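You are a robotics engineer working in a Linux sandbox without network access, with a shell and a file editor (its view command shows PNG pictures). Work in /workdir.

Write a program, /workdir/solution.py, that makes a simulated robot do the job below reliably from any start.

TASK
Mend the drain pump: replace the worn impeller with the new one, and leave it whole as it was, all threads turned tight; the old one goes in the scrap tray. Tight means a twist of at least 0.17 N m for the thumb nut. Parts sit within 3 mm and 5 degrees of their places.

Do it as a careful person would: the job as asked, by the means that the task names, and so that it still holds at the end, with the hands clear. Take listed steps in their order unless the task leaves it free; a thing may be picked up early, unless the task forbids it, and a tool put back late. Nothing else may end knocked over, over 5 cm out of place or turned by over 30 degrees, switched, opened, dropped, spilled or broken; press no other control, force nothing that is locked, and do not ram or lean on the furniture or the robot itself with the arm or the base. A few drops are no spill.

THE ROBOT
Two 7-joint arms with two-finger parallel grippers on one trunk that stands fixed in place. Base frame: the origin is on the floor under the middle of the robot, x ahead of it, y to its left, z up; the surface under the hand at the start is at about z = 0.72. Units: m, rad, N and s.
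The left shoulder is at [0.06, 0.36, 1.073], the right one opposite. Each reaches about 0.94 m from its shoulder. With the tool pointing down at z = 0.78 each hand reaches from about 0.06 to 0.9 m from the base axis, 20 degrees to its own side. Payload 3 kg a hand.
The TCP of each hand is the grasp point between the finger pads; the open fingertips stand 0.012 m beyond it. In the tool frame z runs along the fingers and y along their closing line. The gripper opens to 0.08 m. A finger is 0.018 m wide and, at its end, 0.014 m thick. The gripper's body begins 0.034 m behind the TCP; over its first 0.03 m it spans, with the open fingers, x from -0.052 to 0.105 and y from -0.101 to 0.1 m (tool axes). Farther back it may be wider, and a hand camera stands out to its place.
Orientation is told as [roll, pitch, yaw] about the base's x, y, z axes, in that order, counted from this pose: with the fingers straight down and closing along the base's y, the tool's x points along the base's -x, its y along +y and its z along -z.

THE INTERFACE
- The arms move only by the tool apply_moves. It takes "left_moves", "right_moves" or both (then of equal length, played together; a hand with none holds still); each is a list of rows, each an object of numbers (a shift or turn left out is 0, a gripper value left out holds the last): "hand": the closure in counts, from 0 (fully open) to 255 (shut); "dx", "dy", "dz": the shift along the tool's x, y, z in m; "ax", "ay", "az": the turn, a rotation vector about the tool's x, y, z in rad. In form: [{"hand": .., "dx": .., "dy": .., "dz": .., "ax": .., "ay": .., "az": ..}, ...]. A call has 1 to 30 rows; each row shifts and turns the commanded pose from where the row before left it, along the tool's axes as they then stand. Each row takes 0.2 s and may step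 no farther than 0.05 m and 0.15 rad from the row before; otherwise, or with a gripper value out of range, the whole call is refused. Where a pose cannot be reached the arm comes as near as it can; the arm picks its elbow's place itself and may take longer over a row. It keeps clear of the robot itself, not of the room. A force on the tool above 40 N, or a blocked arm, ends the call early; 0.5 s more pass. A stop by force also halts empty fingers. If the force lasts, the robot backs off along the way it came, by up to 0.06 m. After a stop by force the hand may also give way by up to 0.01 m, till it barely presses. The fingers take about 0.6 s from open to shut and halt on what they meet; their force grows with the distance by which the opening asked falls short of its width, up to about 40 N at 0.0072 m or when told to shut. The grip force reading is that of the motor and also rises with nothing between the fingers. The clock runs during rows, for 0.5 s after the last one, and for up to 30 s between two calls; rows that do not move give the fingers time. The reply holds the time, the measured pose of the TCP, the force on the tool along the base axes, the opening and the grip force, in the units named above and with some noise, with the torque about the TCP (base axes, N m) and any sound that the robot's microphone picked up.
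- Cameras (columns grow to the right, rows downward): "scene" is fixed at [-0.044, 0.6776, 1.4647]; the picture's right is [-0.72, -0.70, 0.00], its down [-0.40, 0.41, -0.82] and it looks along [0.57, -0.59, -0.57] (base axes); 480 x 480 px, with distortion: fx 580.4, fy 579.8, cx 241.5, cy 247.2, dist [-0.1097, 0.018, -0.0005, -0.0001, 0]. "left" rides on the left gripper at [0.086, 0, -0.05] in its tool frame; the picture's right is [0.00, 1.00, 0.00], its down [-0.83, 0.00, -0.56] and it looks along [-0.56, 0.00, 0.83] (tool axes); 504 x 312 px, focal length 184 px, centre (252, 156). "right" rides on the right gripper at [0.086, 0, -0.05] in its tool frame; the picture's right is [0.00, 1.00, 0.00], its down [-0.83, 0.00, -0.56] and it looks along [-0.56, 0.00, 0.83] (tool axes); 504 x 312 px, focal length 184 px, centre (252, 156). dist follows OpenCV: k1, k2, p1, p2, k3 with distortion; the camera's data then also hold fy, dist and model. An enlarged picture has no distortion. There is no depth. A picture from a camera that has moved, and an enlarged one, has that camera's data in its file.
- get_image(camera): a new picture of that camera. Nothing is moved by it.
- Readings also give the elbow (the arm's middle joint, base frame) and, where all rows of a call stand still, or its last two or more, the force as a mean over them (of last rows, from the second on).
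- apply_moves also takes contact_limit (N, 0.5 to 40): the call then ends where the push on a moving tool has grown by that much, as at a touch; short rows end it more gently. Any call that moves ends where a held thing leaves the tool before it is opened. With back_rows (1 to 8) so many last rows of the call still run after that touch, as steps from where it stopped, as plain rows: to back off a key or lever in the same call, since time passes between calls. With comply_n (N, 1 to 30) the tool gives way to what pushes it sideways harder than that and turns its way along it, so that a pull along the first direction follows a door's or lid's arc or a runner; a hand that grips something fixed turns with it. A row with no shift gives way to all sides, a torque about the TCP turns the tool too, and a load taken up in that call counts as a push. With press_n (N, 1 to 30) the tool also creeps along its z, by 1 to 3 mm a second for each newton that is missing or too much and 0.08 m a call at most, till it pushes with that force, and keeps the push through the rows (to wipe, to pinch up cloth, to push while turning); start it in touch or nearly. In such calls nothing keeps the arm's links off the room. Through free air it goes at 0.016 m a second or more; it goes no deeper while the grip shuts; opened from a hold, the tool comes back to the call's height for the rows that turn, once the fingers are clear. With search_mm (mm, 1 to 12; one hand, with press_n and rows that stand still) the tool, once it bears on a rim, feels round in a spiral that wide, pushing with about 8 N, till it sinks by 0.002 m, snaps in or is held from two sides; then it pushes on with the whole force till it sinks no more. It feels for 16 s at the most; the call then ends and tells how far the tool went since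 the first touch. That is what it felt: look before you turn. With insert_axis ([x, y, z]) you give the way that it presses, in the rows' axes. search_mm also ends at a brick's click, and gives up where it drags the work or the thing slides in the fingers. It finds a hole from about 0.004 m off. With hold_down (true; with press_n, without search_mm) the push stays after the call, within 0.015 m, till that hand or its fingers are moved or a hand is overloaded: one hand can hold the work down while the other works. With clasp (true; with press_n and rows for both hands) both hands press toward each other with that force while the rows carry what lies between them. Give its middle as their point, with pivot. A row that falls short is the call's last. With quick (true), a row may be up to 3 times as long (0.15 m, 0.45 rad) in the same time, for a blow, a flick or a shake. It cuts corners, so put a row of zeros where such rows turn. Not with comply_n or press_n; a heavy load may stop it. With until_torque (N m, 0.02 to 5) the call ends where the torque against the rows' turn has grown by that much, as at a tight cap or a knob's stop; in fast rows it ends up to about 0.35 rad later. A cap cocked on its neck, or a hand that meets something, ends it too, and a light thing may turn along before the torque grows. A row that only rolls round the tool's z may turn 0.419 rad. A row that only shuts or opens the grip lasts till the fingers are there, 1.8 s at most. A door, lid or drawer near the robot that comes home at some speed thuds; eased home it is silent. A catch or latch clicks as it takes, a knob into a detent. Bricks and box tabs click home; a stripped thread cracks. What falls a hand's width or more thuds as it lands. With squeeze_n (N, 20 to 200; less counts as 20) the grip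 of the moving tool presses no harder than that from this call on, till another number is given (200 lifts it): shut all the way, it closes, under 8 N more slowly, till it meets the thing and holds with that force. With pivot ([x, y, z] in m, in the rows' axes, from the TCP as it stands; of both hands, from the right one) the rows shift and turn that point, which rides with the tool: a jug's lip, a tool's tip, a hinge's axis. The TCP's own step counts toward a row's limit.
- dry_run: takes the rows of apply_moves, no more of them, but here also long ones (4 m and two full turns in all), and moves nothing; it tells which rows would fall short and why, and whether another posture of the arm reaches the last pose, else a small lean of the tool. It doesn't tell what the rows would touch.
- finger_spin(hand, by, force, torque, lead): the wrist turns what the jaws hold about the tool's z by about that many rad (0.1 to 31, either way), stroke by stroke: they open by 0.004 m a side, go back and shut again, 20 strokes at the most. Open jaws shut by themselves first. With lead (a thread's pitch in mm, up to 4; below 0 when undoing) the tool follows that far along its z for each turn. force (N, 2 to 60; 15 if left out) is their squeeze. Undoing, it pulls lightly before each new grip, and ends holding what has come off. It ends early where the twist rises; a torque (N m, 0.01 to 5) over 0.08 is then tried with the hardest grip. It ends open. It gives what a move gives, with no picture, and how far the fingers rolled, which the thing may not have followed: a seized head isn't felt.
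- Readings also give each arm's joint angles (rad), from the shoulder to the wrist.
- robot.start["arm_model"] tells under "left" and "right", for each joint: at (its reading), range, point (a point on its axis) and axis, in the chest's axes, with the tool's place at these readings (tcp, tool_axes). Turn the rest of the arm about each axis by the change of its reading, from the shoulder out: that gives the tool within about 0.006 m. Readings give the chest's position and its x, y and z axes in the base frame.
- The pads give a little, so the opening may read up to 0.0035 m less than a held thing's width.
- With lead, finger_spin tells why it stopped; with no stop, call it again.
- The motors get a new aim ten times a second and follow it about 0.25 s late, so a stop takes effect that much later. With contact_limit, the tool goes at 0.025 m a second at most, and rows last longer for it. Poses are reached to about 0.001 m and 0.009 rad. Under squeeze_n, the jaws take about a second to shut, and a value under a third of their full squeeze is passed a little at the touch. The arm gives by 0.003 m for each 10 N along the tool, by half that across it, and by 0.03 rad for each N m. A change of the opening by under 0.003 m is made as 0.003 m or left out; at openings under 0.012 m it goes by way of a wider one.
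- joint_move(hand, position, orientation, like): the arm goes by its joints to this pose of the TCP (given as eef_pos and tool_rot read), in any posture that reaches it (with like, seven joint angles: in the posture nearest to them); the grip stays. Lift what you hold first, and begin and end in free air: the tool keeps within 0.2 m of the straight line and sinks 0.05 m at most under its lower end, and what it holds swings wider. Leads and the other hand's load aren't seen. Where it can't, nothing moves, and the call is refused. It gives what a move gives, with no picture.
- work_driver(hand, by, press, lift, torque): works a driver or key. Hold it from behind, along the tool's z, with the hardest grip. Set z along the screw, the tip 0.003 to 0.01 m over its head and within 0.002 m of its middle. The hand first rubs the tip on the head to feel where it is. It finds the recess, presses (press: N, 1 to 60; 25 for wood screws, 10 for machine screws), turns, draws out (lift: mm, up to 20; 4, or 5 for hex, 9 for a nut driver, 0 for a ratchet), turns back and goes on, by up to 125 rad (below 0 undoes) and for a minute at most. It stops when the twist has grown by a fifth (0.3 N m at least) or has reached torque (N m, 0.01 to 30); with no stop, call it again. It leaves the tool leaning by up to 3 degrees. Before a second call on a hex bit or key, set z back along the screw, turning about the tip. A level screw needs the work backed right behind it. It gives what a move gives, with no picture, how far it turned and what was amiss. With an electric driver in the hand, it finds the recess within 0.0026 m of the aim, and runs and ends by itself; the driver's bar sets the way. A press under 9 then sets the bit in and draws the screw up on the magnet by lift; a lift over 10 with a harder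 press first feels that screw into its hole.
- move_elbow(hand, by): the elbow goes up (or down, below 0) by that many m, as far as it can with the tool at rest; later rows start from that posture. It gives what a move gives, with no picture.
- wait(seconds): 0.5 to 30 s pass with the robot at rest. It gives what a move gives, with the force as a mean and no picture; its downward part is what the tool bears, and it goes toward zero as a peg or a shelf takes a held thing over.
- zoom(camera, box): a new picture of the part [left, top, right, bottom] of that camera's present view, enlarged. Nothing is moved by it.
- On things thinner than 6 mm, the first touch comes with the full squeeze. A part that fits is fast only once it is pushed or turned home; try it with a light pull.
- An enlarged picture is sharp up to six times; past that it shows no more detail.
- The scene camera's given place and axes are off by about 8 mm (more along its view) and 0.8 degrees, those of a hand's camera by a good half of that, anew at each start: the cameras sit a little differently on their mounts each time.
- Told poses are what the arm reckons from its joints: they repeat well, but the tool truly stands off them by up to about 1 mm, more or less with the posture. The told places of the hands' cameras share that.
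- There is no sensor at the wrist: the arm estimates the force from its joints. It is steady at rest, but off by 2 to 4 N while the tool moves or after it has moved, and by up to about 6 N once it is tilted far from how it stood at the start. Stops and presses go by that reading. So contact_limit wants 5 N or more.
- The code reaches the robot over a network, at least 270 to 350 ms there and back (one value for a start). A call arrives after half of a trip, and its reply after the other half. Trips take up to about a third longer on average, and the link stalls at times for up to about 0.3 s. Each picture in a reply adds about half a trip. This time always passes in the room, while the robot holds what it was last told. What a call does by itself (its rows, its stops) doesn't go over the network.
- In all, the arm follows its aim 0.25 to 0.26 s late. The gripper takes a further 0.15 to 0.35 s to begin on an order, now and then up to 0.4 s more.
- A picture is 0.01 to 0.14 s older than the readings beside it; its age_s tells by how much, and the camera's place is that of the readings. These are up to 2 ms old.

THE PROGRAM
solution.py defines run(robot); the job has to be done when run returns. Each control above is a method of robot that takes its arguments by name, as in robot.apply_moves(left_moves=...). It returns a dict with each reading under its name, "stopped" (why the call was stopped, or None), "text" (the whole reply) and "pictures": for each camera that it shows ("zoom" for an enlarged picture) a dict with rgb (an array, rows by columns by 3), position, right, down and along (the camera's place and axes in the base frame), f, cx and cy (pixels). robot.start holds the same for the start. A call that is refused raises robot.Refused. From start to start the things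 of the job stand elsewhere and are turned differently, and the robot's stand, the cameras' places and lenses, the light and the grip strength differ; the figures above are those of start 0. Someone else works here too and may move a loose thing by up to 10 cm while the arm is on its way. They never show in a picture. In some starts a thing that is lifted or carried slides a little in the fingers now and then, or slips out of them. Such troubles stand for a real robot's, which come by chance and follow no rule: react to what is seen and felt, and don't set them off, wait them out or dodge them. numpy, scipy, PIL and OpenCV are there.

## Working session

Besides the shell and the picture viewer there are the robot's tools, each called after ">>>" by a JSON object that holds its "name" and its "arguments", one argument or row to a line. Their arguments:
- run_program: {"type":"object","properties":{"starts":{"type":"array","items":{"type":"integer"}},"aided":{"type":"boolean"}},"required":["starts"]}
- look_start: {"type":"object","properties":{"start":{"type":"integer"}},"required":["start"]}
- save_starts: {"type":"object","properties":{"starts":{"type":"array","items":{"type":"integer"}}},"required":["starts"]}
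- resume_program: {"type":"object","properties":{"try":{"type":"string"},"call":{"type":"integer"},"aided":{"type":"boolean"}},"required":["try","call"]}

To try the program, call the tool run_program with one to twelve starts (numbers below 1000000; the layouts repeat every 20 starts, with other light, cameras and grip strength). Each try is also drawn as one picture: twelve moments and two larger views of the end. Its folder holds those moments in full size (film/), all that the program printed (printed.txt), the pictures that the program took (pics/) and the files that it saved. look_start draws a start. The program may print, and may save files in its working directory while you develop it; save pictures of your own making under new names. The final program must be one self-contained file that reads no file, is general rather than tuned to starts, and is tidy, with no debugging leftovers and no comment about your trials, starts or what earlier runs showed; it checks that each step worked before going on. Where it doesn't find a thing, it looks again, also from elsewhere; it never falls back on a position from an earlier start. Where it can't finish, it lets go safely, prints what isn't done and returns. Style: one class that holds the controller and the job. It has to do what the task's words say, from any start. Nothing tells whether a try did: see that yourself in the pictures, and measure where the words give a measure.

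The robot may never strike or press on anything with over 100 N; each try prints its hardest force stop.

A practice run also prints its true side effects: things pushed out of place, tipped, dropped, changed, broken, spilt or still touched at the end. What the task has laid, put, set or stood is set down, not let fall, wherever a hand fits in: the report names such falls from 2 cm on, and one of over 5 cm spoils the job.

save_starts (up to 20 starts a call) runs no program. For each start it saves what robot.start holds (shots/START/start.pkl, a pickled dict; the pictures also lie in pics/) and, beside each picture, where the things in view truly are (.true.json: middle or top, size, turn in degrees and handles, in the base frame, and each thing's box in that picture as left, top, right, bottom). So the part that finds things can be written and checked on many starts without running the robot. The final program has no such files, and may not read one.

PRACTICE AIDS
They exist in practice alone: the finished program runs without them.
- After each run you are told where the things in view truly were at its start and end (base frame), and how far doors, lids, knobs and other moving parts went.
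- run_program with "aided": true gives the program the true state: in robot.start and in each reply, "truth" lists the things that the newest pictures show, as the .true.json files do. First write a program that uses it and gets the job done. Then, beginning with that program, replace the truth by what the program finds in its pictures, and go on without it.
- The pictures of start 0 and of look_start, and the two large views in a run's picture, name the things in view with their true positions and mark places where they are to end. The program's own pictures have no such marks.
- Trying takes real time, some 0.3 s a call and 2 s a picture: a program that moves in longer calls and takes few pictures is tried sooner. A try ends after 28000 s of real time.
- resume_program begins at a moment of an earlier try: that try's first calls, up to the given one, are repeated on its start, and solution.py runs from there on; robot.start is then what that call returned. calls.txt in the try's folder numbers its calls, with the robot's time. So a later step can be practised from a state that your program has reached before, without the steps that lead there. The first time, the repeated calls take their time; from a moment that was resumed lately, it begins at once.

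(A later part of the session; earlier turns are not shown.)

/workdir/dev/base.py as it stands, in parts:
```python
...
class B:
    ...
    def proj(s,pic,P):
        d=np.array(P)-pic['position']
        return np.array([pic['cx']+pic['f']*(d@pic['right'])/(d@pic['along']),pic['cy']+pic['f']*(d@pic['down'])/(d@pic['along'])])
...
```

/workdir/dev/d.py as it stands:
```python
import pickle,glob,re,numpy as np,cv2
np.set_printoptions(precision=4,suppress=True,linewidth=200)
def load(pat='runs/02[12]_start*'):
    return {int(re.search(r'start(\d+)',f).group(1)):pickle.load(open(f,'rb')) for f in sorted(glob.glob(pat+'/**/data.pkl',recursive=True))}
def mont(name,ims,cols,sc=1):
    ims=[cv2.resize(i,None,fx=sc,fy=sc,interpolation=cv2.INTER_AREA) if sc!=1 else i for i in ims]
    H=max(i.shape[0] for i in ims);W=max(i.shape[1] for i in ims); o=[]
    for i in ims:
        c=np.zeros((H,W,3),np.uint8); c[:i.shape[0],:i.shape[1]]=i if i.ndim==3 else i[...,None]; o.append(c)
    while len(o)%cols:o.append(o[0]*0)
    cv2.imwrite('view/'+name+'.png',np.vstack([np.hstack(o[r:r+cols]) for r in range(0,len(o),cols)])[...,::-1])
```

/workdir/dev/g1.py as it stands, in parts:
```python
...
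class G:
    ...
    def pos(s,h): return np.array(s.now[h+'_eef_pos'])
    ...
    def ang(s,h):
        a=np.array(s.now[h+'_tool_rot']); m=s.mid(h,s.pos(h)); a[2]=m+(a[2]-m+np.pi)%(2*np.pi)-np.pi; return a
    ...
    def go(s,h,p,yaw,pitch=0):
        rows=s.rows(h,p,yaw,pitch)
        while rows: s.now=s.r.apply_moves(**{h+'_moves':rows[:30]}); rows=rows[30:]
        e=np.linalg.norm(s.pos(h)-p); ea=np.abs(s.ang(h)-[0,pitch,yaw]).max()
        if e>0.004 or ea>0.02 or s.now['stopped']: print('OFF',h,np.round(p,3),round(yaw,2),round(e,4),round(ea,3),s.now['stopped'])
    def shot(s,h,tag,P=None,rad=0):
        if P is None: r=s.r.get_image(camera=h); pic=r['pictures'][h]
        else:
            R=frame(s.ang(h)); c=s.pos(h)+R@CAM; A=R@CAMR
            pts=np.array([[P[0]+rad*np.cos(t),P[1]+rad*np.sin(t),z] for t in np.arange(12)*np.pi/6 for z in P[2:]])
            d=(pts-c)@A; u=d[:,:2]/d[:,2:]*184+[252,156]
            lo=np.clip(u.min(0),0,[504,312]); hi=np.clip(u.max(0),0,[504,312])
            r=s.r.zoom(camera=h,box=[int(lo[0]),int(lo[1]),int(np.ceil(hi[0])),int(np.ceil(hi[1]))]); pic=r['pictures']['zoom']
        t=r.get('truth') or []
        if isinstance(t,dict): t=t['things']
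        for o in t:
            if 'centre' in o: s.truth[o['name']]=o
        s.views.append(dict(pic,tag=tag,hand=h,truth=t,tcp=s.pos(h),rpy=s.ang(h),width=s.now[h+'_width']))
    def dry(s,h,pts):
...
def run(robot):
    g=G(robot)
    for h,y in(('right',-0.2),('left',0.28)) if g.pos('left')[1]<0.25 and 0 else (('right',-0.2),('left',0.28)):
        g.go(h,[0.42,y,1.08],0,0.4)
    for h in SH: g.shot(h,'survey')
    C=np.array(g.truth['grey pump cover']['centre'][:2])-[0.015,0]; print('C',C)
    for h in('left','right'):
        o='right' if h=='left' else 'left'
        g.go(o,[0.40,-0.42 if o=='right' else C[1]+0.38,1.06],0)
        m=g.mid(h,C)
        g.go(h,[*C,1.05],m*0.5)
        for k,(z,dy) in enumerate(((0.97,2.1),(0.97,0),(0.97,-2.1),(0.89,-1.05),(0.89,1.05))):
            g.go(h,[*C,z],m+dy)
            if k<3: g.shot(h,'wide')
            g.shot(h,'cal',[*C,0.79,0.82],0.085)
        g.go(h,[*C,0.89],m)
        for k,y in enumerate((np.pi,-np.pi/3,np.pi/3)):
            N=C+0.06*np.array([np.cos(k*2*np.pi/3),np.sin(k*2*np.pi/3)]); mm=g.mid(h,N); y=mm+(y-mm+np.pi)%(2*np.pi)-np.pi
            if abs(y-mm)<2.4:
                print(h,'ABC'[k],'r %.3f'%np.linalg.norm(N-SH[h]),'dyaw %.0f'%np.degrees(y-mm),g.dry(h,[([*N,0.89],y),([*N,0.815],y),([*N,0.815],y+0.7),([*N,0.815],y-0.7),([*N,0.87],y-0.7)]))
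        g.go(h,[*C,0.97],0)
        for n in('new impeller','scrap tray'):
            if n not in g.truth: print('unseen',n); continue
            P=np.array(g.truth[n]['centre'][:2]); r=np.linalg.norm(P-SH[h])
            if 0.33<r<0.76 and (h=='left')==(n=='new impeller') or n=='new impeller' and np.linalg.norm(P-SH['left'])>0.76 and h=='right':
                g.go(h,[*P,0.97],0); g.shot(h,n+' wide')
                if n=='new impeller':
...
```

View /workdir/view/a.png

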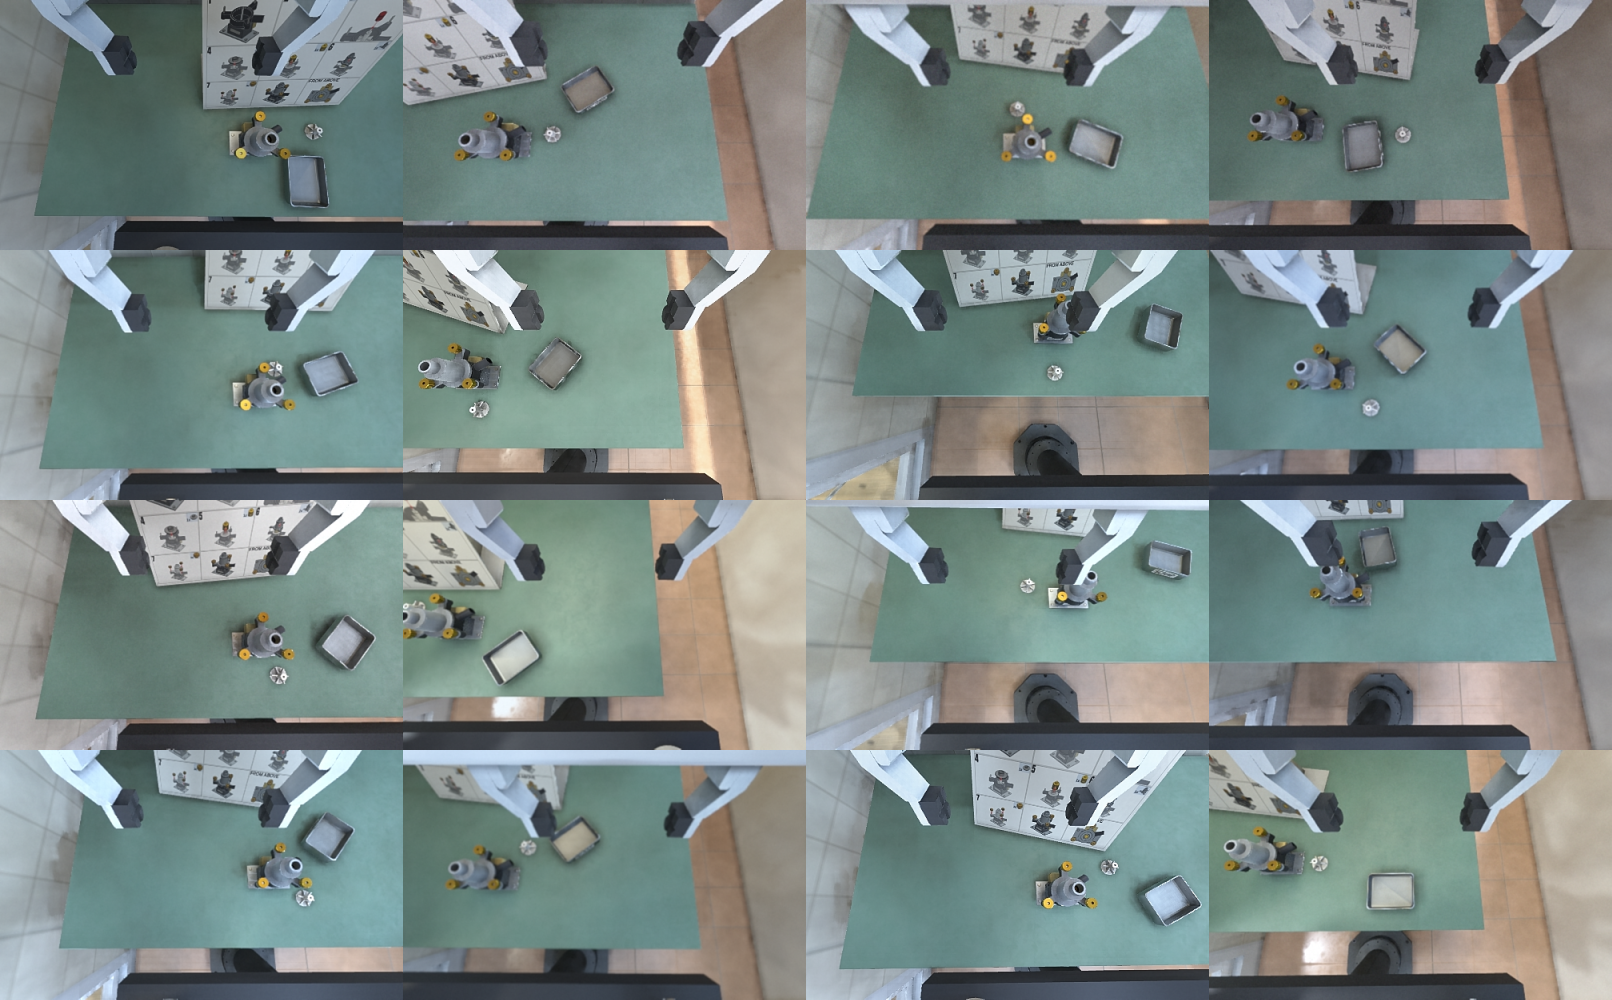

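```bash
cd /workdir/dev; cat > t.py <<'EOF'
import os; os.chdir('/workdir')
from d import *
D=load(); ims=[]
for s in (0,9,17):
    c=[v for v in D[s]['views'] if v['tag']=='cal']; ims+=[c[k]['rgb'][::-1,::-1] for k in(0,3,9)]
    print([v['f'] for v in c])
mont('a',ims,3,1)
EOF
python3 t.py
```

```text
[401.5, 401.5, 401.5, 302.2, 300.6, 401.5, 401.5, 401.5, 302.2, 300.6]
[396.0, 393.3, 396.0, 296.0, 297.5, 396.0, 396.0, 396.0, 296.0, 297.5]
[407.2, 404.4, 407.2, 303.8, 305.4, 398.8, 398.8, 396.0, 300.6, 296.0]
```

View /workdir/view/a.png

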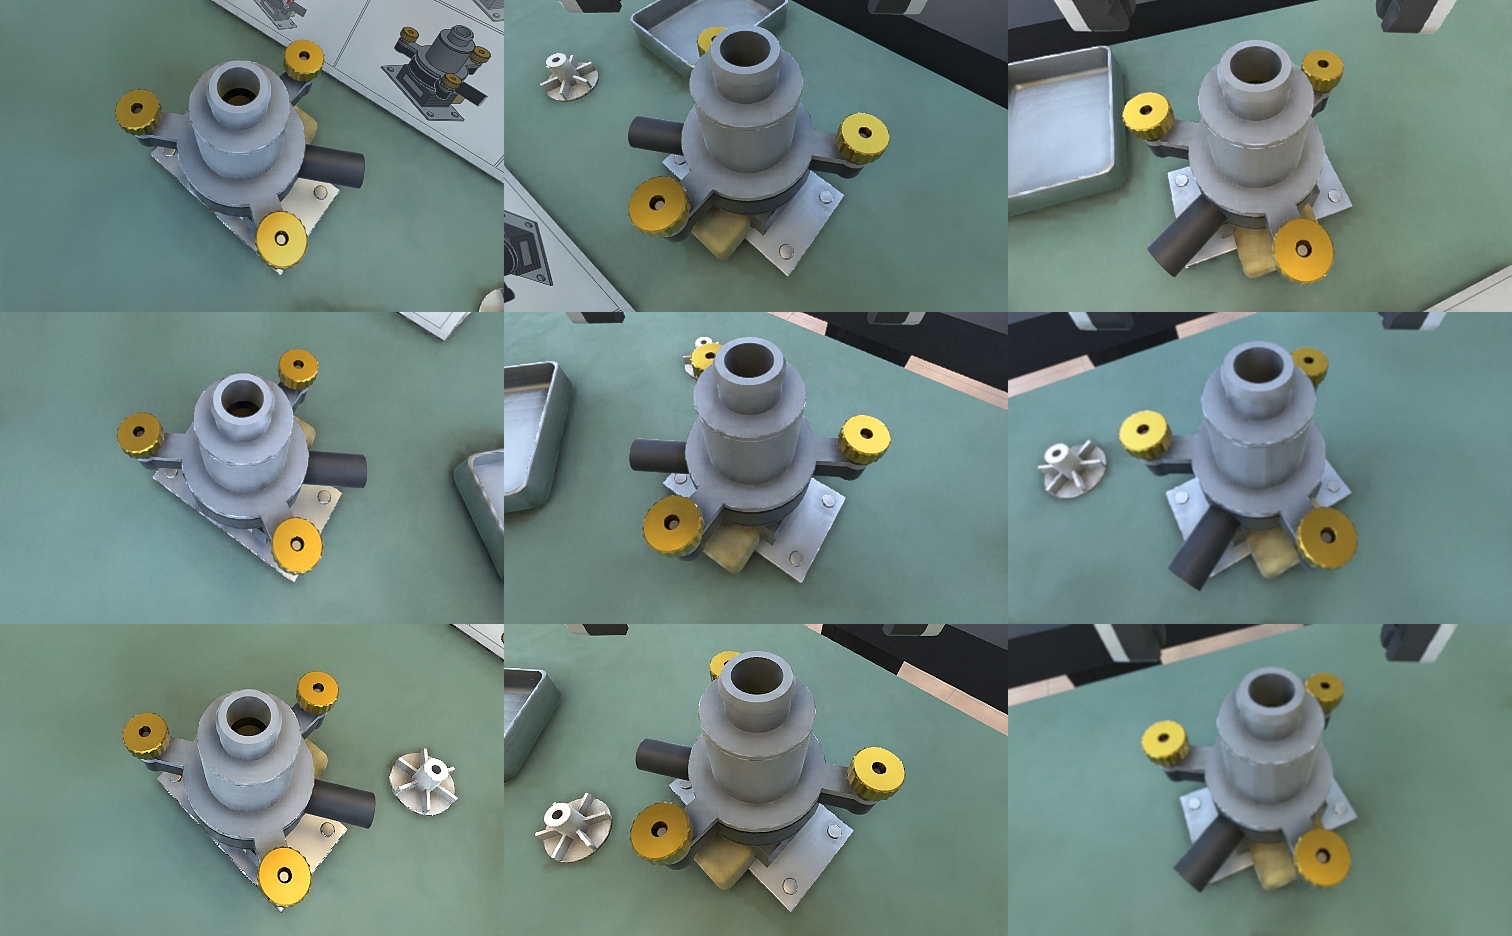

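```bash
cd /workdir/dev; cat > vis.py <<'EOF'
import cv2
import numpy as np
from scipy.spatial.transform import Rotation

TABLE = 0.72
DOWN = np.diag([-1.0, 1.0, -1.0])
TILT = np.radians(34.2)
CAMERA_AT = np.array([0.086, 0.0, -0.05])
CAMERA_AXES = np.array([[0.0, -np.cos(TILT), -np.sin(TILT)],
                        [1.0, 0.0, 0.0],
                        [0.0, -np.sin(TILT), np.cos(TILT)]])
STUDS = [(60 * np.cos(a), 60 * np.sin(a)) for a in np.radians([0, 120, 240])]

def turn(vector):
    return Rotation.from_rotvec(vector).as_matrix()

def sample(image, pixels):
    flat = pixels.reshape(1, -1, 2).astype(np.float32)
    parts = [cv2.remap(image, flat[:, i:i + 30000], None, cv2.INTER_LINEAR, borderMode=cv2.BORDER_REPLICATE)
             for i in range(0, flat.shape[1], 30000)]
    return np.concatenate(parts, 1).reshape(pixels.shape[:-1] + image.shape[2:])

class V:
    def __init__(self):
        self.mount = {h: np.zeros(6) for h in ('left', 'right')}

    def make_view(self, hand, picture, width):
        axes = np.array([picture['right'], picture['down'], picture['along']]).T
        axes = Rotation.from_matrix(axes).as_matrix()
        eye = np.array(picture['position'])
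        tool = axes @ CAMERA_AXES.T
        rgb = picture['rgb'].astype(np.float32)
        return dict(hand=hand, rgb=rgb, smooth=cv2.GaussianBlur(np.sqrt(rgb + 10), (0, 0), 0.8), f=picture['f'],
                    centre=np.array([picture['cx'], picture['cy']]) - 0.5, eye=eye, axes=axes,
                    tool=tool, tcp=eye - tool @ CAMERA_AT, width=width)

    def camera(self, view):
        error = self.mount[view['hand']]
        return view['eye'] + view['axes'] @ error[:3], view['axes'] @ turn(error[3:])

    def project(self, view, points):
        eye, axes = self.camera(view)
        local = (points - eye) @ axes
        depth = np.maximum(local[..., 2:], 1e-3)
        pixels = view['centre'] + view['f'] * local[..., :2] / depth
        seen = (local[..., 2] > 0.02) & (pixels > 2).all(-1) & (pixels < np.array(view['rgb'].shape[1::-1]) - 3).all(-1)
        start = (eye - view['tcp']) @ view['tool']
        ray = (points - eye) @ view['tool']
        for face in (0.010, -0.010):
            share = (face - start[0]) / np.minimum(ray[..., 0], -1e-6)
            y, z = start[1] + share * ray[..., 1], start[2] + share * ray[..., 2]
            gap = np.abs(y) - view['width'] / 2
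            seen &= ~((share < 1) & (z < 0.0135) & (gap > -0.0008) & (gap < 0.02 - 1.3 * np.minimum(z, 0)) | (share < 1) & (z < -0.03))
        return pixels, seen

    def outline(self, shape, view, origin, attitude):
        eye = attitude.T @ (self.camera(view)[0] - origin) * 1000
        spacing = 4 * np.linalg.norm(eye) / view['f']
        points, along, ids = [], [], []
        for k, (x, y, r, z) in enumerate(shape['rings']):
            a = np.linspace(0, 2 * np.pi, int(np.clip(2 * np.pi * r / spacing, 24, 90)), endpoint=False)
            points.append(np.c_[x + r * np.cos(a), y + r * np.sin(a), z + 0 * a])
            along.append(np.c_[-np.sin(a), np.cos(a), 0 * a]); ids += [k] * len(a)
        lines = list(shape.get('lines', ()))
        for x, y, r, low, high in shape['drums']:
            away = np.hypot(eye[0] - x, eye[1] - y)
            if away > 2 * r and high - low > 5:
                for a in np.arctan2(eye[1] - y, eye[0] - x) + np.array([-1, 1]) * np.arccos(r / away):
                    lines.append([(x + r * np.cos(a), y + r * np.sin(a), z) for z in (low + 1, high - 1)])
        for k, (a, b) in enumerate(np.array(lines)):
            length = np.linalg.norm(b - a)
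            points.append(np.linspace(a, b, int(np.clip(0.6 * length / spacing, 2, 20))))
            along.append(np.tile((b - a) / length, (len(points[-1]), 1))); ids += [-1 - k] * len(points[-1])
        points, along = np.vstack(points), np.vstack(along)
        keep = np.ones(len(points), bool)
        ray = eye - points
        for x, y, r, low, high in shape['drums']:
            offset = points[:, :2] - (x, y)
            first, last = np.maximum((low + 0.3 - points[:, 2]) / ray[:, 2], 0), (high - 0.3 - points[:, 2]) / ray[:, 2]
            nearest = np.clip(-(offset * ray[:, :2]).sum(1) / (ray[:, :2] ** 2).sum(1), first, last)
            keep &= (last < first) | (np.linalg.norm(offset + nearest[:, None] * ray[:, :2], axis=1) > r - 0.3)
        points, along = origin + points @ attitude.T / 1000, along @ attitude.T
        pixels, seen = self.project(view, points)
        step = self.project(view, points + 1e-4 * along)[0] - pixels
        normals = step[:, ::-1] * [1, -1] / (np.linalg.norm(step, axis=1, keepdims=True) + 1e-9)
        keep &= seen
        self.ids = np.array(ids)[keep]
        return points[keep], pixels[keep], normals[keep]

    def edges(self, view, pixels, normals, reach):
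        offsets = np.arange(-np.ceil(reach) - 1, np.ceil(reach) + 1.1, 0.5)
        sideways = normals[:, None, ::-1] * [1, -1]
        track = pixels[:, None] + offsets[:, None] * normals[:, None]
        profile = sum(sample(view['smooth'], track + s * sideways) for s in (-1.2, 0, 1.2)) / 3
        slope = np.linalg.norm(profile[:, 2:] - profile[:, :-2], axis=2)
        offsets = offsets[1:-1]
        left, middle, right = slope[:, :-2], slope[:, 1:-1], slope[:, 2:]
        merit = np.where((middle >= left) & (middle >= right), middle, 0) * np.exp(-(offsets[1:-1] / reach) ** 2)
        best = np.arange(len(pixels)), merit.argmax(1)
        shift = 0.25 * (right[best] - left[best]) / np.maximum(2 * middle[best] - left[best] - right[best], 1e-6)
        return offsets[1:-1][best[1]] + np.clip(shift, -0.25, 0.25), np.where(merit[best] > 0, middle[best], 0)

    def fit(self, shape, views, origin, attitude, freedom, reaches=(2.0, 1.2, 0.8, 0.6, 0.6), calibrate=False):
        hand = views[0]['hand']
        prior = 1 / np.r_[freedom, [0.006] * 3 + [0.012] * 3 if calibrate else [1e-9] * 6] ** 2
        total = np.zeros(12)
        if calibrate:
            total[6:] = self.mount[hand]
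        self.log = []
        for reach in reaches:
            normal, pull, agree, self.log = np.diag(prior), -prior * total, [], []
            for view in views:
                points, pixels, normals = self.outline(shape, view, origin, attitude)
                if len(points) < 12:
                    continue
                eye, axes = self.camera(view)
                local = (points - eye) @ axes
                scale = view['f'] / local[:, 2]
                window = max(reach * scale.mean() / 1000, 1.5)
                miss, strength = self.edges(view, pixels, normals, window)
                slope = np.c_[normals, -(normals * local[:, :2]).sum(1) / local[:, 2]] @ axes.T
                jacobian = np.c_[slope, np.cross(points - origin, slope), -slope @ axes, -np.cross(points - eye, slope) @ axes]
                weight = np.clip(strength / 0.8, 0, 1) ** 2 / (1 + (miss / (0.45 * window)) ** 2) ** 2
                agree.append(np.mean(np.clip(strength / 0.4, 0, 1) ** 2 * (np.abs(miss) < np.maximum(0.0004 * scale, 0.8))))
                self.log.append((view, points, pixels, normals, miss, weight, slope, scale, self.ids))
                weight = weight * 20 / len(points) / 0.0002 ** 2
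                normal += jacobian.T @ (jacobian * weight[:, None])
                pull += jacobian.T @ (weight * miss / scale)
            step = np.linalg.solve(normal, pull)
            total += step
            origin, attitude = origin + step[:3], turn(step[3:6]) @ attitude
            self.mount[hand] = self.mount[hand] + step[6:]
        return origin, attitude, float(np.mean(agree)) if agree else 0.0

    def sweep(self, shape, view, origin, attitude, span):
        """Best level shift of the outline within the span."""
        points, pixels, normals = self.outline(shape, view, origin, attitude)
        if len(points) < 12:
            return origin, 0.0
        millimetre = view['f'] / np.linalg.norm(origin - view['eye']) / 1000
        soft = cv2.GaussianBlur(view['smooth'], (0, 0), max(0.3 * millimetre, 0.5))
        gx, gy = np.gradient(soft, axis=1), np.gradient(soft, axis=0)
        tensor = np.dstack([(gx * gx).sum(2), (gx * gy).sum(2), (gy * gy).sum(2)])
        tensor = cv2.GaussianBlur(tensor, (0, 0), max(0.3 * millimetre, 0.5))
        steps = np.arange(-span, span + 1e-6, 0.001)
        shifts = np.array([(x, y, 0) for x in steps for y in steps])
        pick = slice(None, None, len(points) // 200 + 1)
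        pixels, seen = self.project(view, points[pick] + shifts[:, None])
        xx, xy, yy = np.moveaxis(sample(tensor, pixels), 2, 0)
        nx, ny = normals[pick].T
        across = nx * nx * xx + 2 * nx * ny * xy + ny * ny * yy
        score = (seen * (2 * across - xx - yy) / (xx + yy + (0.5 / max(millimetre, 1.5)) ** 2)).mean(1)
        return origin + shifts[score.argmax()], float(score.max())

PUMP = dict(
    drums=[(0, 0, 35, 67, 72), (0, 0, 25, 72, 119), (0, 0, 13.5, 119, 130), (0, 0, 14.5, 132, 137)] + [(x, y, 12.2, 80, 90) for x, y in STUDS],
    rings=[(0, 0, 10.5, 137), (0, 0, 14.5, 137), (0, 0, 25, 119), (0, 0, 35, 72)] + [(x, y, r, 90) for r in (3, 12.2) for x, y in STUDS])
EOF
cat > d2.py <<'EOF'
import os; os.chdir('/workdir')
from d import *
from vis import *
def draw(v,view,shape,o,A,sc=2,crop=None):
    im=cv2.resize(view['rgb'],None,fx=sc,fy=sc,interpolation=cv2.INTER_CUBIC).clip(0,255).astype(np.uint8)
    p,px,n=v.outline(shape,view,o,A); q=(px+0.5)*sc-0.5
    for a in q: cv2.circle(im,(int(round(a[0]*16)),int(round(a[1]*16))),12,(255,0,255),-1,cv2.LINE_AA,4)
    if crop and len(q):
        lo=np.maximum(q.min(0)-crop,0).astype(int); hi=(q.max(0)+crop).astype(int); im=im[lo[1]:hi[1],lo[0]:hi[0]]
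    return im[::-1,::-1]
def tune(logs,shape):
    """least squares change of r and z for each ring; logs: (log, origin, attitude)"""
    out={}
    for log,o,A in logs:
        for view,points,pixels,normals,miss,w,slope,scale,ids in log:
            loc=(points-o)@A*1000; sl=slope@A
            for k in set(ids):
                m=ids==k
                if k>=0: c=np.array(shape['rings'][k][:2]); key=tuple(shape['rings'][k][2:])
                elif -1-k<len(shape.get('lines',())): c=np.zeros(2); key=('line',int(-1-k)%shape.get('mod',999))
                else:
                    dr=min(shape['drums'],key=lambda d:abs(np.hypot(*(loc[m][0,:2]-d[:2]))-d[2])+100*(not d[3]<=loc[m][0,2]<=d[4])); c=np.array(dr[:2]); key=('side',)+tuple(dr[2:])
                rad=loc[m,:2]-c; rad/=np.linalg.norm(rad,axis=1,keepdims=True)
                out.setdefault(key,[]).append(np.c_[(sl[m,:2]*rad).sum(1),sl[m,2],miss[m]/scale[m]*1000,w[m]])
    for k,a in out.items():
        a=np.vstack(a); J=a[:,:2]; w=a[:,3]
        x=np.linalg.solve(J.T@(J*w[:,None])+1e-3*np.eye(2)*w.sum(),J.T@(w*a[:,2]))
        print('  ',k,'dr %.2f dz %.2f  w %.2f rms %.2f n %d'%(*x,w.mean(),np.sqrt(np.average((a[:,2]-J@x)**2,weights=w+1e-9)),len(a)))
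EOF
cat > t.py <<'EOF'
from d2 import *
import time
D=load(); logs=[]; ims=[]
for s,d in sorted(D.items())[:8]:
    v=V()
    for h in('left','right'):
        t0=time.time()
        vs=[v.make_view(h,p,p['width']) for p in d['views'] if p['tag']=='cal' and p['hand']==h]
        o=np.r_[d['C']+[0.004,-0.003],TABLE]; A=np.eye(3)
        # each view alone
        found=[]
        for w in vs:
            oo,sc=v.sweep(PUMP,w,o,A,0.02); found.append(oo)
        # linear start: offset of the view = camera shift
        J=np.vstack([np.c_[np.eye(2),-w['tool'][:2,:2]] for w in vs]); x=np.linalg.lstsq(J,np.concatenate([f[:2] for f in found]),rcond=None)[0]
        o=np.r_[x[:2],TABLE]; v.mount[h][:3]=CAMERA_AXES.T@[*x[2:],0]
        o,A,q=v.fit(PUMP,vs,o,A,[.01,.01,.0002,1e-4,1e-4,.02],(4,4,3,3,2,2,1.5,1.2,1,.8,.6,.6,.6),True)
        logs.append((v.log,o,A))
        print(s,h,np.round((o-np.r_[d['C'],TABLE])*1000,2),'yaw %.2f'%np.degrees(Rotation.from_matrix(A).as_rotvec()[2]),'q %.2f'%q,np.round(CAMERA_AXES@v.mount[h][:3]*1000,1),np.round(np.degrees(v.mount[h][3:]),2),'%.1fs'%(time.time()-t0))
        if s==0 and h=='left': ims=[draw(v,vs[k],PUMP,o,A,3,20) for k in(0,3)]
tune(logs,PUMP); mont('a',ims,2)
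EOF
python3 t.py
```

```text
0 left [1.2  0.54 0.  ] yaw 0.11 q 0.56 [ 0.3 -4.3  0.6] [ 0.47 -0.36 -0.08] 0.4s
0 right [ 0.18 -0.18 -0.  ] yaw -0.04 q 0.60 [-6.7 -1.  -1.6] [ 0.07 -0.36 -0.25] 0.4s
1 left [ 0.79 -0.84  0.  ] yaw -0.56 q 0.60 [-6.9 -1.6  3. ] [-0.15 -0.01 -0.25] 0.3s
1 right [ 0.11  0.07 -0.  ] yaw 1.17 q 0.23 [2.8 8.8 0. ] [-0.05 -0.73 -0.14] 0.3s
2 left [-0.83  0.85 -0.01] yaw 0.04 q 0.57 [-5.8  0.1 -5. ] [ 0.16 -0.26 -0.2 ] 0.3s
2 right [-0.11 -0.19 -0.  ] yaw 0.24 q 0.60 [-0.8  2.6 -0.6] [ 0.36 -0.12 -0.03] 0.3s
3 left [ 1.28 -1.63  0.  ] yaw -0.33 q 0.27 [-4.5 -0.5  3.2] [0.47 0.3  0.03] 0.3s
3 right [-0.19  0.09 -0.  ] yaw 0.14 q 0.60 [-6.2  3.5 -2.5] [0.32 0.29 0.24] 0.3s
5 left [-0.67  1.65 -0.  ] yaw 0.27 q 0.59 [-1.4  4.8 -1.2] [-0.07  0.07  0.08] 0.3s
5 right [-0.1   0.27  0.  ] yaw 0.18 q 0.56 [-2.8 -0.6  1.1] [-0.11  0.18  0.24] 0.3s
6 left [-1.02  0.74 -0.  ] yaw -0.49 q 0.57 [ 9.2 -1.8 -2.5] [-0.42  0.09 -0.08] 0.3s
6 right [-0.34 -0.01 -0.  ] yaw -0.02 q 0.62 [-4.5 -1.  -0.4] [ 0.36 -0.05 -0.05] 0.3s
7 left [-0.42 -0.49  0.  ] yaw 0.14 q 0.60 [-5.4  0.3  1.5] [-0.09 -0.45 -0.24] 0.3s
7 right [-0.  -0.1  0. ] yaw -0.51 q 0.60 [-3.   2.4  1.8] [-0.    0.44 -0.  ] 0.3s
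9 left [1.34 0.58 0.  ] yaw -0.16 q 0.60 [ 1.1 -3.8  2.6] [-0.1   0.02  0.01] 0.3s
9 right [ 0.12 -0.08  0.  ] yaw 0.01 q 0.59 [-2.6 -1.3  0.4] [ 0.13 -0.11 -0.03] 0.3s
   (10.5, 137) dr -0.33 dz 0.19  w 0.13 rms 0.19 n 1920
   (14.5, 137) dr -0.01 dz -0.23  w 0.13 rms 0.23 n 2291
   (25, 119) dr -0.01 dz 0.07  w 0.38 rms 0.17 n 3556
   (35, 72) dr -0.01 dz -0.16  w 0.01 rms 0.30 n 3672
   (3, 90) dr 0.05 dz 0.17  w 0.55 rms 0.16 n 5520
   (12.2, 90) dr -0.01 dz -0.12  w 0.44 rms 0.21 n 5548
   ('side', 25, 72, 119) dr 0.03 dz -0.00  w 0.49 rms 0.14 n 1280
   ('side', 12.2, 80, 90) dr 0.04 dz 0.00  w 0.40 rms 0.23 n 876
   ('side', 13.5, 119, 130) dr 0.25 dz -0.00  w 0.08 rms 0.31 n 160
```

View /workdir/view/a.png

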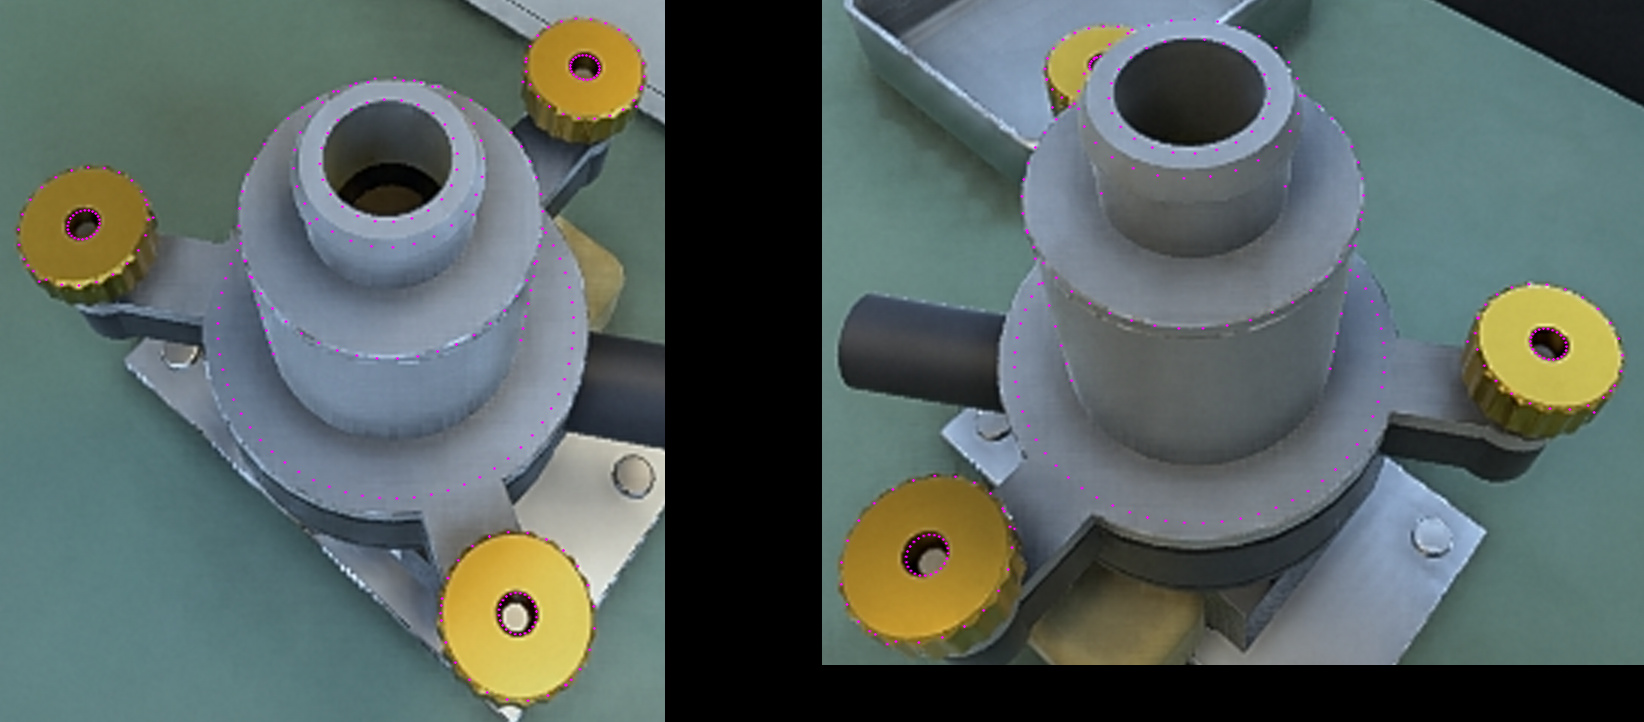

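```bash
cd /workdir/dev; cat > t.py <<'EOF'
from d2 import *
D=load(); v=V()
for s in (0,2,5,9):
  for h in('left','right'):
    print(s,h)
    for p in D[s]['views']:
        if p['hand']==h and p['tag'] in('cal','survey','new impeller') and (h=='left' or s==0):
            w=v.make_view(h,p,0.08); R=Rotation.from_euler('xyz',p['rpy']).as_matrix()@DOWN
            print('    ',p['tag'][:4],p['tcp'].round(2),'%.1f'%p['rpy'][2],((w['tcp']-p['tcp'])*1000).round(1),(Rotation.from_matrix(w['tool']@R.T).as_rotvec()*1000).round(1))
EOF
python3 t.py
```

```text
0 left
     surv [0.42 0.28 1.08] 0.0 [0.8 0.4 1.5] [-5.8  2.6  0.6]
     cal [0.39 0.13 0.97] 0.7 [1.2 0.4 2. ] [-0.8 -2.3 -2.5]
     cal [0.39 0.13 0.97] -1.4 [1.2 0.6 1.7] [-0.8 -2.6 -0.7]
     cal [0.39 0.13 0.97] -3.5 [1.4 0.6 1.6] [ 0.6 -2.4  0.8]
     cal [0.39 0.13 0.89] -2.4 [1.6 0.8 1.7] [-0.3 -1.7 -1.7]
     cal [0.39 0.13 0.89] -0.3 [0.9 0.1 2. ] [-1.4 -1.  -2.8]
     new  [ 0.46 -0.06  0.9 ] -0.0 [0.8 0.8 1.5] [-1.  -2.2  1.4]
     new  [ 0.42 -0.06  0.87] -0.0 [0.8 0.5 2.3] [-0.9  0.5  0.4]
0 right
     surv [ 0.42 -0.2   1.08] -0.0 [-0.1 -0.1  0.1] [-0.1 -2.1  0.2]
     cal [0.39 0.13 0.97] 3.9 [0.8 0.1 0.2] [-1.9 -1.  -3.8]
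     cal [0.39 0.13 0.97] 1.8 [ 0.2 -0.1  0.5] [ 0.  -2.5  4.3]
     cal [0.39 0.13 0.97] -0.3 [ 0.2 -0.1  0.6] [-0.2 -2.3  4.7]
     cal [0.39 0.13 0.89] 0.7 [ 0.3 -0.5  0.5] [-0.4 -2.3 -2.1]
     cal [0.39 0.13 0.89] 2.8 [ 0.7 -0.3 -0. ] [-1.2 -0.7 -2.9]
2 left
     surv [0.42 0.28 1.08] 0.0 [-3.3  1.6  1.2] [-2.8  0.7  1.6]
     cal [0.39 0.23 0.97] 0.9 [-2.1 -0.5  0.4] [-1.   0.4 -5.1]
     cal [0.39 0.23 0.97] -1.2 [-1.4  3.1  0.2] [-0.6  0.9  4.6]
     cal [0.39 0.23 0.97] -3.3 [1.4 1.  0.5] [-0.2  1.5  5.4]
     cal [0.39 0.23 0.89] -2.2 [0.7 3.1 0.6] [-0.5  2.4 -3.6]
     cal [0.39 0.23 0.89] -0.1 [-2.8  1.2  0.6] [-1.1 -0.1 -3.7]
     new  [0.54 0.25 0.9 ] 0.0 [-2.5  1.4 -0. ] [-5.  -6.9 -0.2]
     new  [0.5  0.25 0.87] -0.0 [-2.7  1.2  0.4] [-1.7  2.7 -0.1]
2 right
5 left
     surv [0.42 0.28 1.08] 0.0 [-0.3  1.4  2.2] [-2.5  1.4  1. ]
     cal [0.39 0.13 0.97] 0.7 [-1.   1.4  2.3] [ 1.1  1.7 -3.2]
     cal [0.39 0.13 0.97] -1.4 [-0.7  1.7  2.2] [ 0.6 -0.5  4.9]
     cal [0.39 0.13 0.97] -3.5 [-0.8  1.2  1.8] [1.1 1.2 5. ]
     cal [0.39 0.13 0.89] -2.4 [-0.7  1.3  2.1] [ 0.2  1.5 -4.1]
     cal [0.39 0.13 0.89] -0.3 [-0.9  1.3  1.9] [-0.1 -0.4 -3.5]
     new  [0.51 0.06 0.9 ] -0.0 [-1.1  1.4  0.9] [ 0.1 -0.6  2.1]
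     new  [0.47 0.06 0.87] 0.0 [-0.9  1.5  2.3] [0.5 1.5 0.1]
5 right
9 left
     surv [0.42 0.28 1.08] -0.0 [1.1 0.5 1.9] [ 2.1 -0.4  0.3]
     cal [0.44 0.03 0.97] 0.6 [1.2 0.2 1.6] [ 1.4 -0.9 -0.8]
     cal [0.44 0.03 0.97] -1.5 [1.2 0.4 1.6] [-0.2  0.4  5.1]
     cal [0.44 0.03 0.97] -3.6 [1.6 0.3 1.7] [ 1.1 -1.4  2.9]
     cal [0.44 0.03 0.89] -2.5 [1.6 0.5 1.8] [ 0.5  0.9 -2.6]
     cal [0.44 0.03 0.89] -0.4 [1.1 0.1 1.8] [ 0.  -0.8 -2.5]
     new  [ 0.39 -0.09  0.9 ] -0.0 [1.4 0.5 1. ] [ 0.1 -1.4  0. ]
     new  [ 0.35 -0.09  0.87] -0.0 [ 1.1 -0.2  1.4] [-0.3  1.  -0.2]
9 right
```

```bash
cd /workdir; python3 - <<'EOF'
s=open('dev/g1.py').read()
s=s.replace("        while rows: s.now=","        rows+=[{},{}]\n        while rows: s.now=")
s=s.replace("        s.views.append(dict(pic,","        pre=(s.pos(h),s.ang(h)); s.now=s.r.wait(seconds=0.5)\n        s.views.append(dict(pic,pre=pre,")
s=s.replace("if abs(y-mm)<2.4:","if 0:").replace("print('C',C)","pass")
open('dev/g1.py','w').write(s)
EOF
cp dev/g1.py solution.py
```

```text
(no output)
```

>>> {"name": "run_program", "arguments": {
  "starts": [2,4,8,14],
  "aided": true
}}

```text
start 2: the program ran to its end; ended at 130 s after 71 calls; force stops 0; side effects: none; picture: runs/023_start2/film.png
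truly, at the start (base frame, m): new impeller middle [0.501, 0.249, 0.735], turned 116.0 degrees; yellow strainer middle [0.39, 0.23, 0.809], turned -90.0 degrees; grey pump cover middle [0.405, 0.23, 0.822], turned -90.0 degrees; thumb nut middle [0.45, 0.23, 0.801], turned -90.0 degrees; thumb nut middle [0.36, 0.282, 0.801], turned -90.0 degrees; thumb nut middle [0.36, 0.178, 0.801], turned -90.0 degrees; scrap tray top [0.395, 0.031, 0.724], turned -113.0 degrees; scrap tray middle [0.395, 0.031, 0.735], turned -113.0 degrees; pump leaflet middle [0.74, 0.216, 0.853], turned -98.0 degrees
truly, at the end (base frame, m): new impeller middle [0.501, 0.249, 0.735], turned 116.0 degrees; yellow strainer middle [0.39, 0.23, 0.809], turned -90.0 degrees; grey pump cover middle [0.405, 0.23, 0.822], turned -90.0 degrees; thumb nut middle [0.45, 0.23, 0.801], turned -90.0 degrees; thumb nut middle [0.36, 0.282, 0.801], turned -90.0 degrees; thumb nut middle [0.36, 0.178, 0.801], turned -90.0 degrees; scrap tray top [0.395, 0.031, 0.724], turned -113.0 degrees; scrap tray middle [0.395, 0.031, 0.735], turned -113.0 degrees

start 4: the program ran to its end; ended at 121 s after 71 calls; force stops 0; side effects: none; picture: runs/023_start4/film.png
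truly, at the start (base frame, m): new impeller middle [0.557, 0.119, 0.735], turned -37.0 degrees; yellow strainer middle [0.44, 0.08, 0.809], turned -90.0 degrees; grey pump cover middle [0.455, 0.08, 0.822], turned -90.0 degrees; thumb nut middle [0.5, 0.08, 0.801], turned -90.0 degrees; thumb nut middle [0.41, 0.132, 0.801], turned -90.0 degrees; thumb nut middle [0.41, 0.028, 0.801], turned -90.0 degrees; scrap tray top [0.377, -0.092, 0.724], turned 0.0 degrees; scrap tray middle [0.377, -0.092, 0.735], turned 0.0 degrees; pump leaflet middle [0.742, 0.07, 0.853], turned -96.0 degrees
truly, at the end (base frame, m): new impeller middle [0.557, 0.119, 0.735], turned -37.0 degrees; yellow strainer middle [0.44, 0.08, 0.809], turned -90.0 degrees; grey pump cover middle [0.455, 0.08, 0.822], turned -90.0 degrees; thumb nut middle [0.5, 0.08, 0.801], turned -90.0 degrees; thumb nut middle [0.41, 0.132, 0.801], turned -90.0 degrees; thumb nut middle [0.41, 0.028, 0.801], turned -90.0 degrees; scrap tray top [0.377, -0.092, 0.724], turned 0.0 degrees; scrap tray middle [0.377, -0.092, 0.735], turned 0.0 degrees

start 8: the program ran to its end; ended at 124 s after 71 calls; force stops 0; side effects: none; picture: runs/023_start8/film.png
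truly, at the start (base frame, m): new impeller middle [0.325, -0.006, 0.735], turned -73.0 degrees; yellow strainer middle [0.39, 0.18, 0.809], turned -90.0 degrees; grey pump cover middle [0.405, 0.18, 0.822], turned -90.0 degrees; thumb nut middle [0.45, 0.18, 0.801], turned -90.0 degrees; thumb nut middle [0.36, 0.232, 0.801], turned -90.0 degrees; thumb nut middle [0.36, 0.128, 0.801], turned -90.0 degrees; scrap tray top [0.422, -0.13, 0.724], turned -167.0 degrees; pump leaflet middle [0.655, 0.194, 0.853], turned -91.0 degrees; scrap tray middle [0.422, -0.13, 0.735], turned -167.0 degrees
truly, at the end (base frame, m): new impeller middle [0.325, -0.006, 0.735], turned -73.0 degrees; yellow strainer middle [0.39, 0.18, 0.809], turned -90.0 degrees; grey pump cover middle [0.405, 0.18, 0.822], turned -90.0 degrees; thumb nut middle [0.45, 0.18, 0.801], turned -90.0 degrees; thumb nut middle [0.36, 0.232, 0.801], turned -90.0 degrees; thumb nut middle [0.36, 0.128, 0.801], turned -90.0 degrees; scrap tray top [0.422, -0.13, 0.724], turned -167.0 degrees; scrap tray middle [0.422, -0.13, 0.735], turned -167.0 degrees

start 14: the program ran to its end; ended at 125 s after 71 calls; force stops 0; side effects: none; picture: runs/023_start14/film.png
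truly, at the start (base frame, m): new impeller middle [0.409, -0.035, 0.735], turned 154.0 degrees; yellow strainer middle [0.44, 0.08, 0.809], turned -90.0 degrees; grey pump cover middle [0.455, 0.08, 0.822], turned -90.0 degrees; thumb nut middle [0.5, 0.08, 0.801], turned -90.0 degrees; thumb nut middle [0.41, 0.132, 0.801], turned -90.0 degrees; thumb nut middle [0.41, 0.028, 0.801], turned -90.0 degrees; scrap tray top [0.458, -0.217, 0.724], turned 39.0 degrees; pump leaflet middle [0.71, 0.198, 0.853], turned -82.0 degrees; scrap tray middle [0.458, -0.217, 0.735], turned 39.0 degrees
truly, at the end (base frame, m): new impeller middle [0.409, -0.035, 0.735], turned 154.0 degrees; grey pump cover middle [0.455, 0.08, 0.822], turned -90.0 degrees; thumb nut middle [0.5, 0.08, 0.801], turned -90.0 degrees; thumb nut middle [0.41, 0.132, 0.801], turned -90.0 degrees; thumb nut middle [0.41, 0.028, 0.801], turned -90.0 degrees; scrap tray top [0.458, -0.217, 0.724], turned 39.0 degrees; scrap tray middle [0.458, -0.217, 0.735], turned 39.0 degrees
```

```bash
cd /workdir/dev; cat > t.py <<'EOF'
from d2 import *
D=load('runs/023_start*'); v=V()
for s in D:
  for h in('left','right'):
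    P=[p for p in D[s]['views'] if p['hand']==h]
    W=[v.make_view(h,p,0.08) for p in P]
    Rs=[Rotation.from_euler('xyz',p['rpy']).as_matrix()@DOWN for p in P]
    dp=np.array([w['tcp']-p['tcp'] for w,p in zip(W,P)])*1000
    dr=np.array([Rotation.from_matrix(w['tool']@R.T).as_rotvec() for w,R in zip(W,Rs)])*1000
    J=np.vstack([np.c_[np.eye(3),R] for R in Rs])
    for nm,d in(('pos',dp),('rot',dr)):
        x=np.linalg.lstsq(J,d.ravel(),rcond=1e-2)[0]; print(s,h,nm,x.round(2),'res',(d.ravel()-J@x).reshape(-1,3).std(0).round(2))
    print('   creep',(np.array([p['tcp']-p['pre'][0] for p in P])*1000).std(0).round(2),(np.array([p['rpy']-p['pre'][1] for p in P])*1000).std(0).round(2))
EOF
python3 t.py
```

```text
14 left pos [-1.02  0.77  1.12  0.21  0.18 -0.72] res [0.11 0.07 0.09]
14 left rot [-0.34 -0.72  1.82 -0.31  0.05 -0.15] res [0.62 0.47 0.64]
   creep [0.04 0.07 0.06] [0.28 0.   0.  ]
14 right pos [ 0.01  0.12  0.15  0.11  0.2  -0.07] res [0.11 0.15 0.17]
14 right rot [ 0.41 -1.11 -0.9   0.26  0.22 -2.6 ] res [0.38 0.64 0.78]
   creep [0.05 0.04 0.04] [0.3 0.  0. ]
2 left pos [-0.77  1.04  1.06  2.1   0.08  0.8 ] res [0.15 0.06 0.07]
2 left rot [-0.47  1.44  2.43 -0.2  -0.5   2.25] res [0.51 0.35 0.57]
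   creep [0.07 0.08 0.06] [0.28 0.82 0.64]
2 right pos [ 0.04 -0.04 -0.11  0.21  0.09 -0.18] res [0.12 0.07 0.18]
2 right rot [-0.33  0.85  0.29  0.3  -0.28  0.51] res [0.78 0.6  0.45]
   creep [0.03 0.09 0.03] [0.  0.3 0.8]
4 left pos [-1.11 -0.09  0.77  0.19  0.12 -0.85] res [0.13 0.14 0.16]
4 left rot [-1.53  0.33  2.1  -0.1  -0.2   1.19] res [0.41 0.38 0.31]
   creep [0.09 0.05 0.06] [0.   0.55 0.55]
4 right pos [-0.05  0.02 -0.82  0.2   0.05 -1.18] res [0.07 0.13 0.14]
4 right rot [-1.74  0.37  1.35  0.21 -0.45  0.38] res [0.37 0.72 0.77]
   creep [0.13 0.09 0.06] [0.  0.6 0.6]
8 left pos [-1.08 -0.94  1.41  0.19  0.01 -0.49] res [0.12 0.16 0.14]
8 left rot [-1.25 -0.63 -0.92 -0.25 -0.38 -0.36] res [0.57 0.41 0.52]
   creep [0.06 0.06 0.05] [0.   0.28 0.75]
8 right pos [-0.12 -0.04 -0.65  0.17 -0.01 -0.84] res [0.07 0.13 0.15]
8 right rot [-0.75 -0.57 -0.78  0.41 -0.55  0.01] res [0.73 0.58 0.28]
   creep [0.05 0.07 0.04] [0.6 0.  0.6]
```

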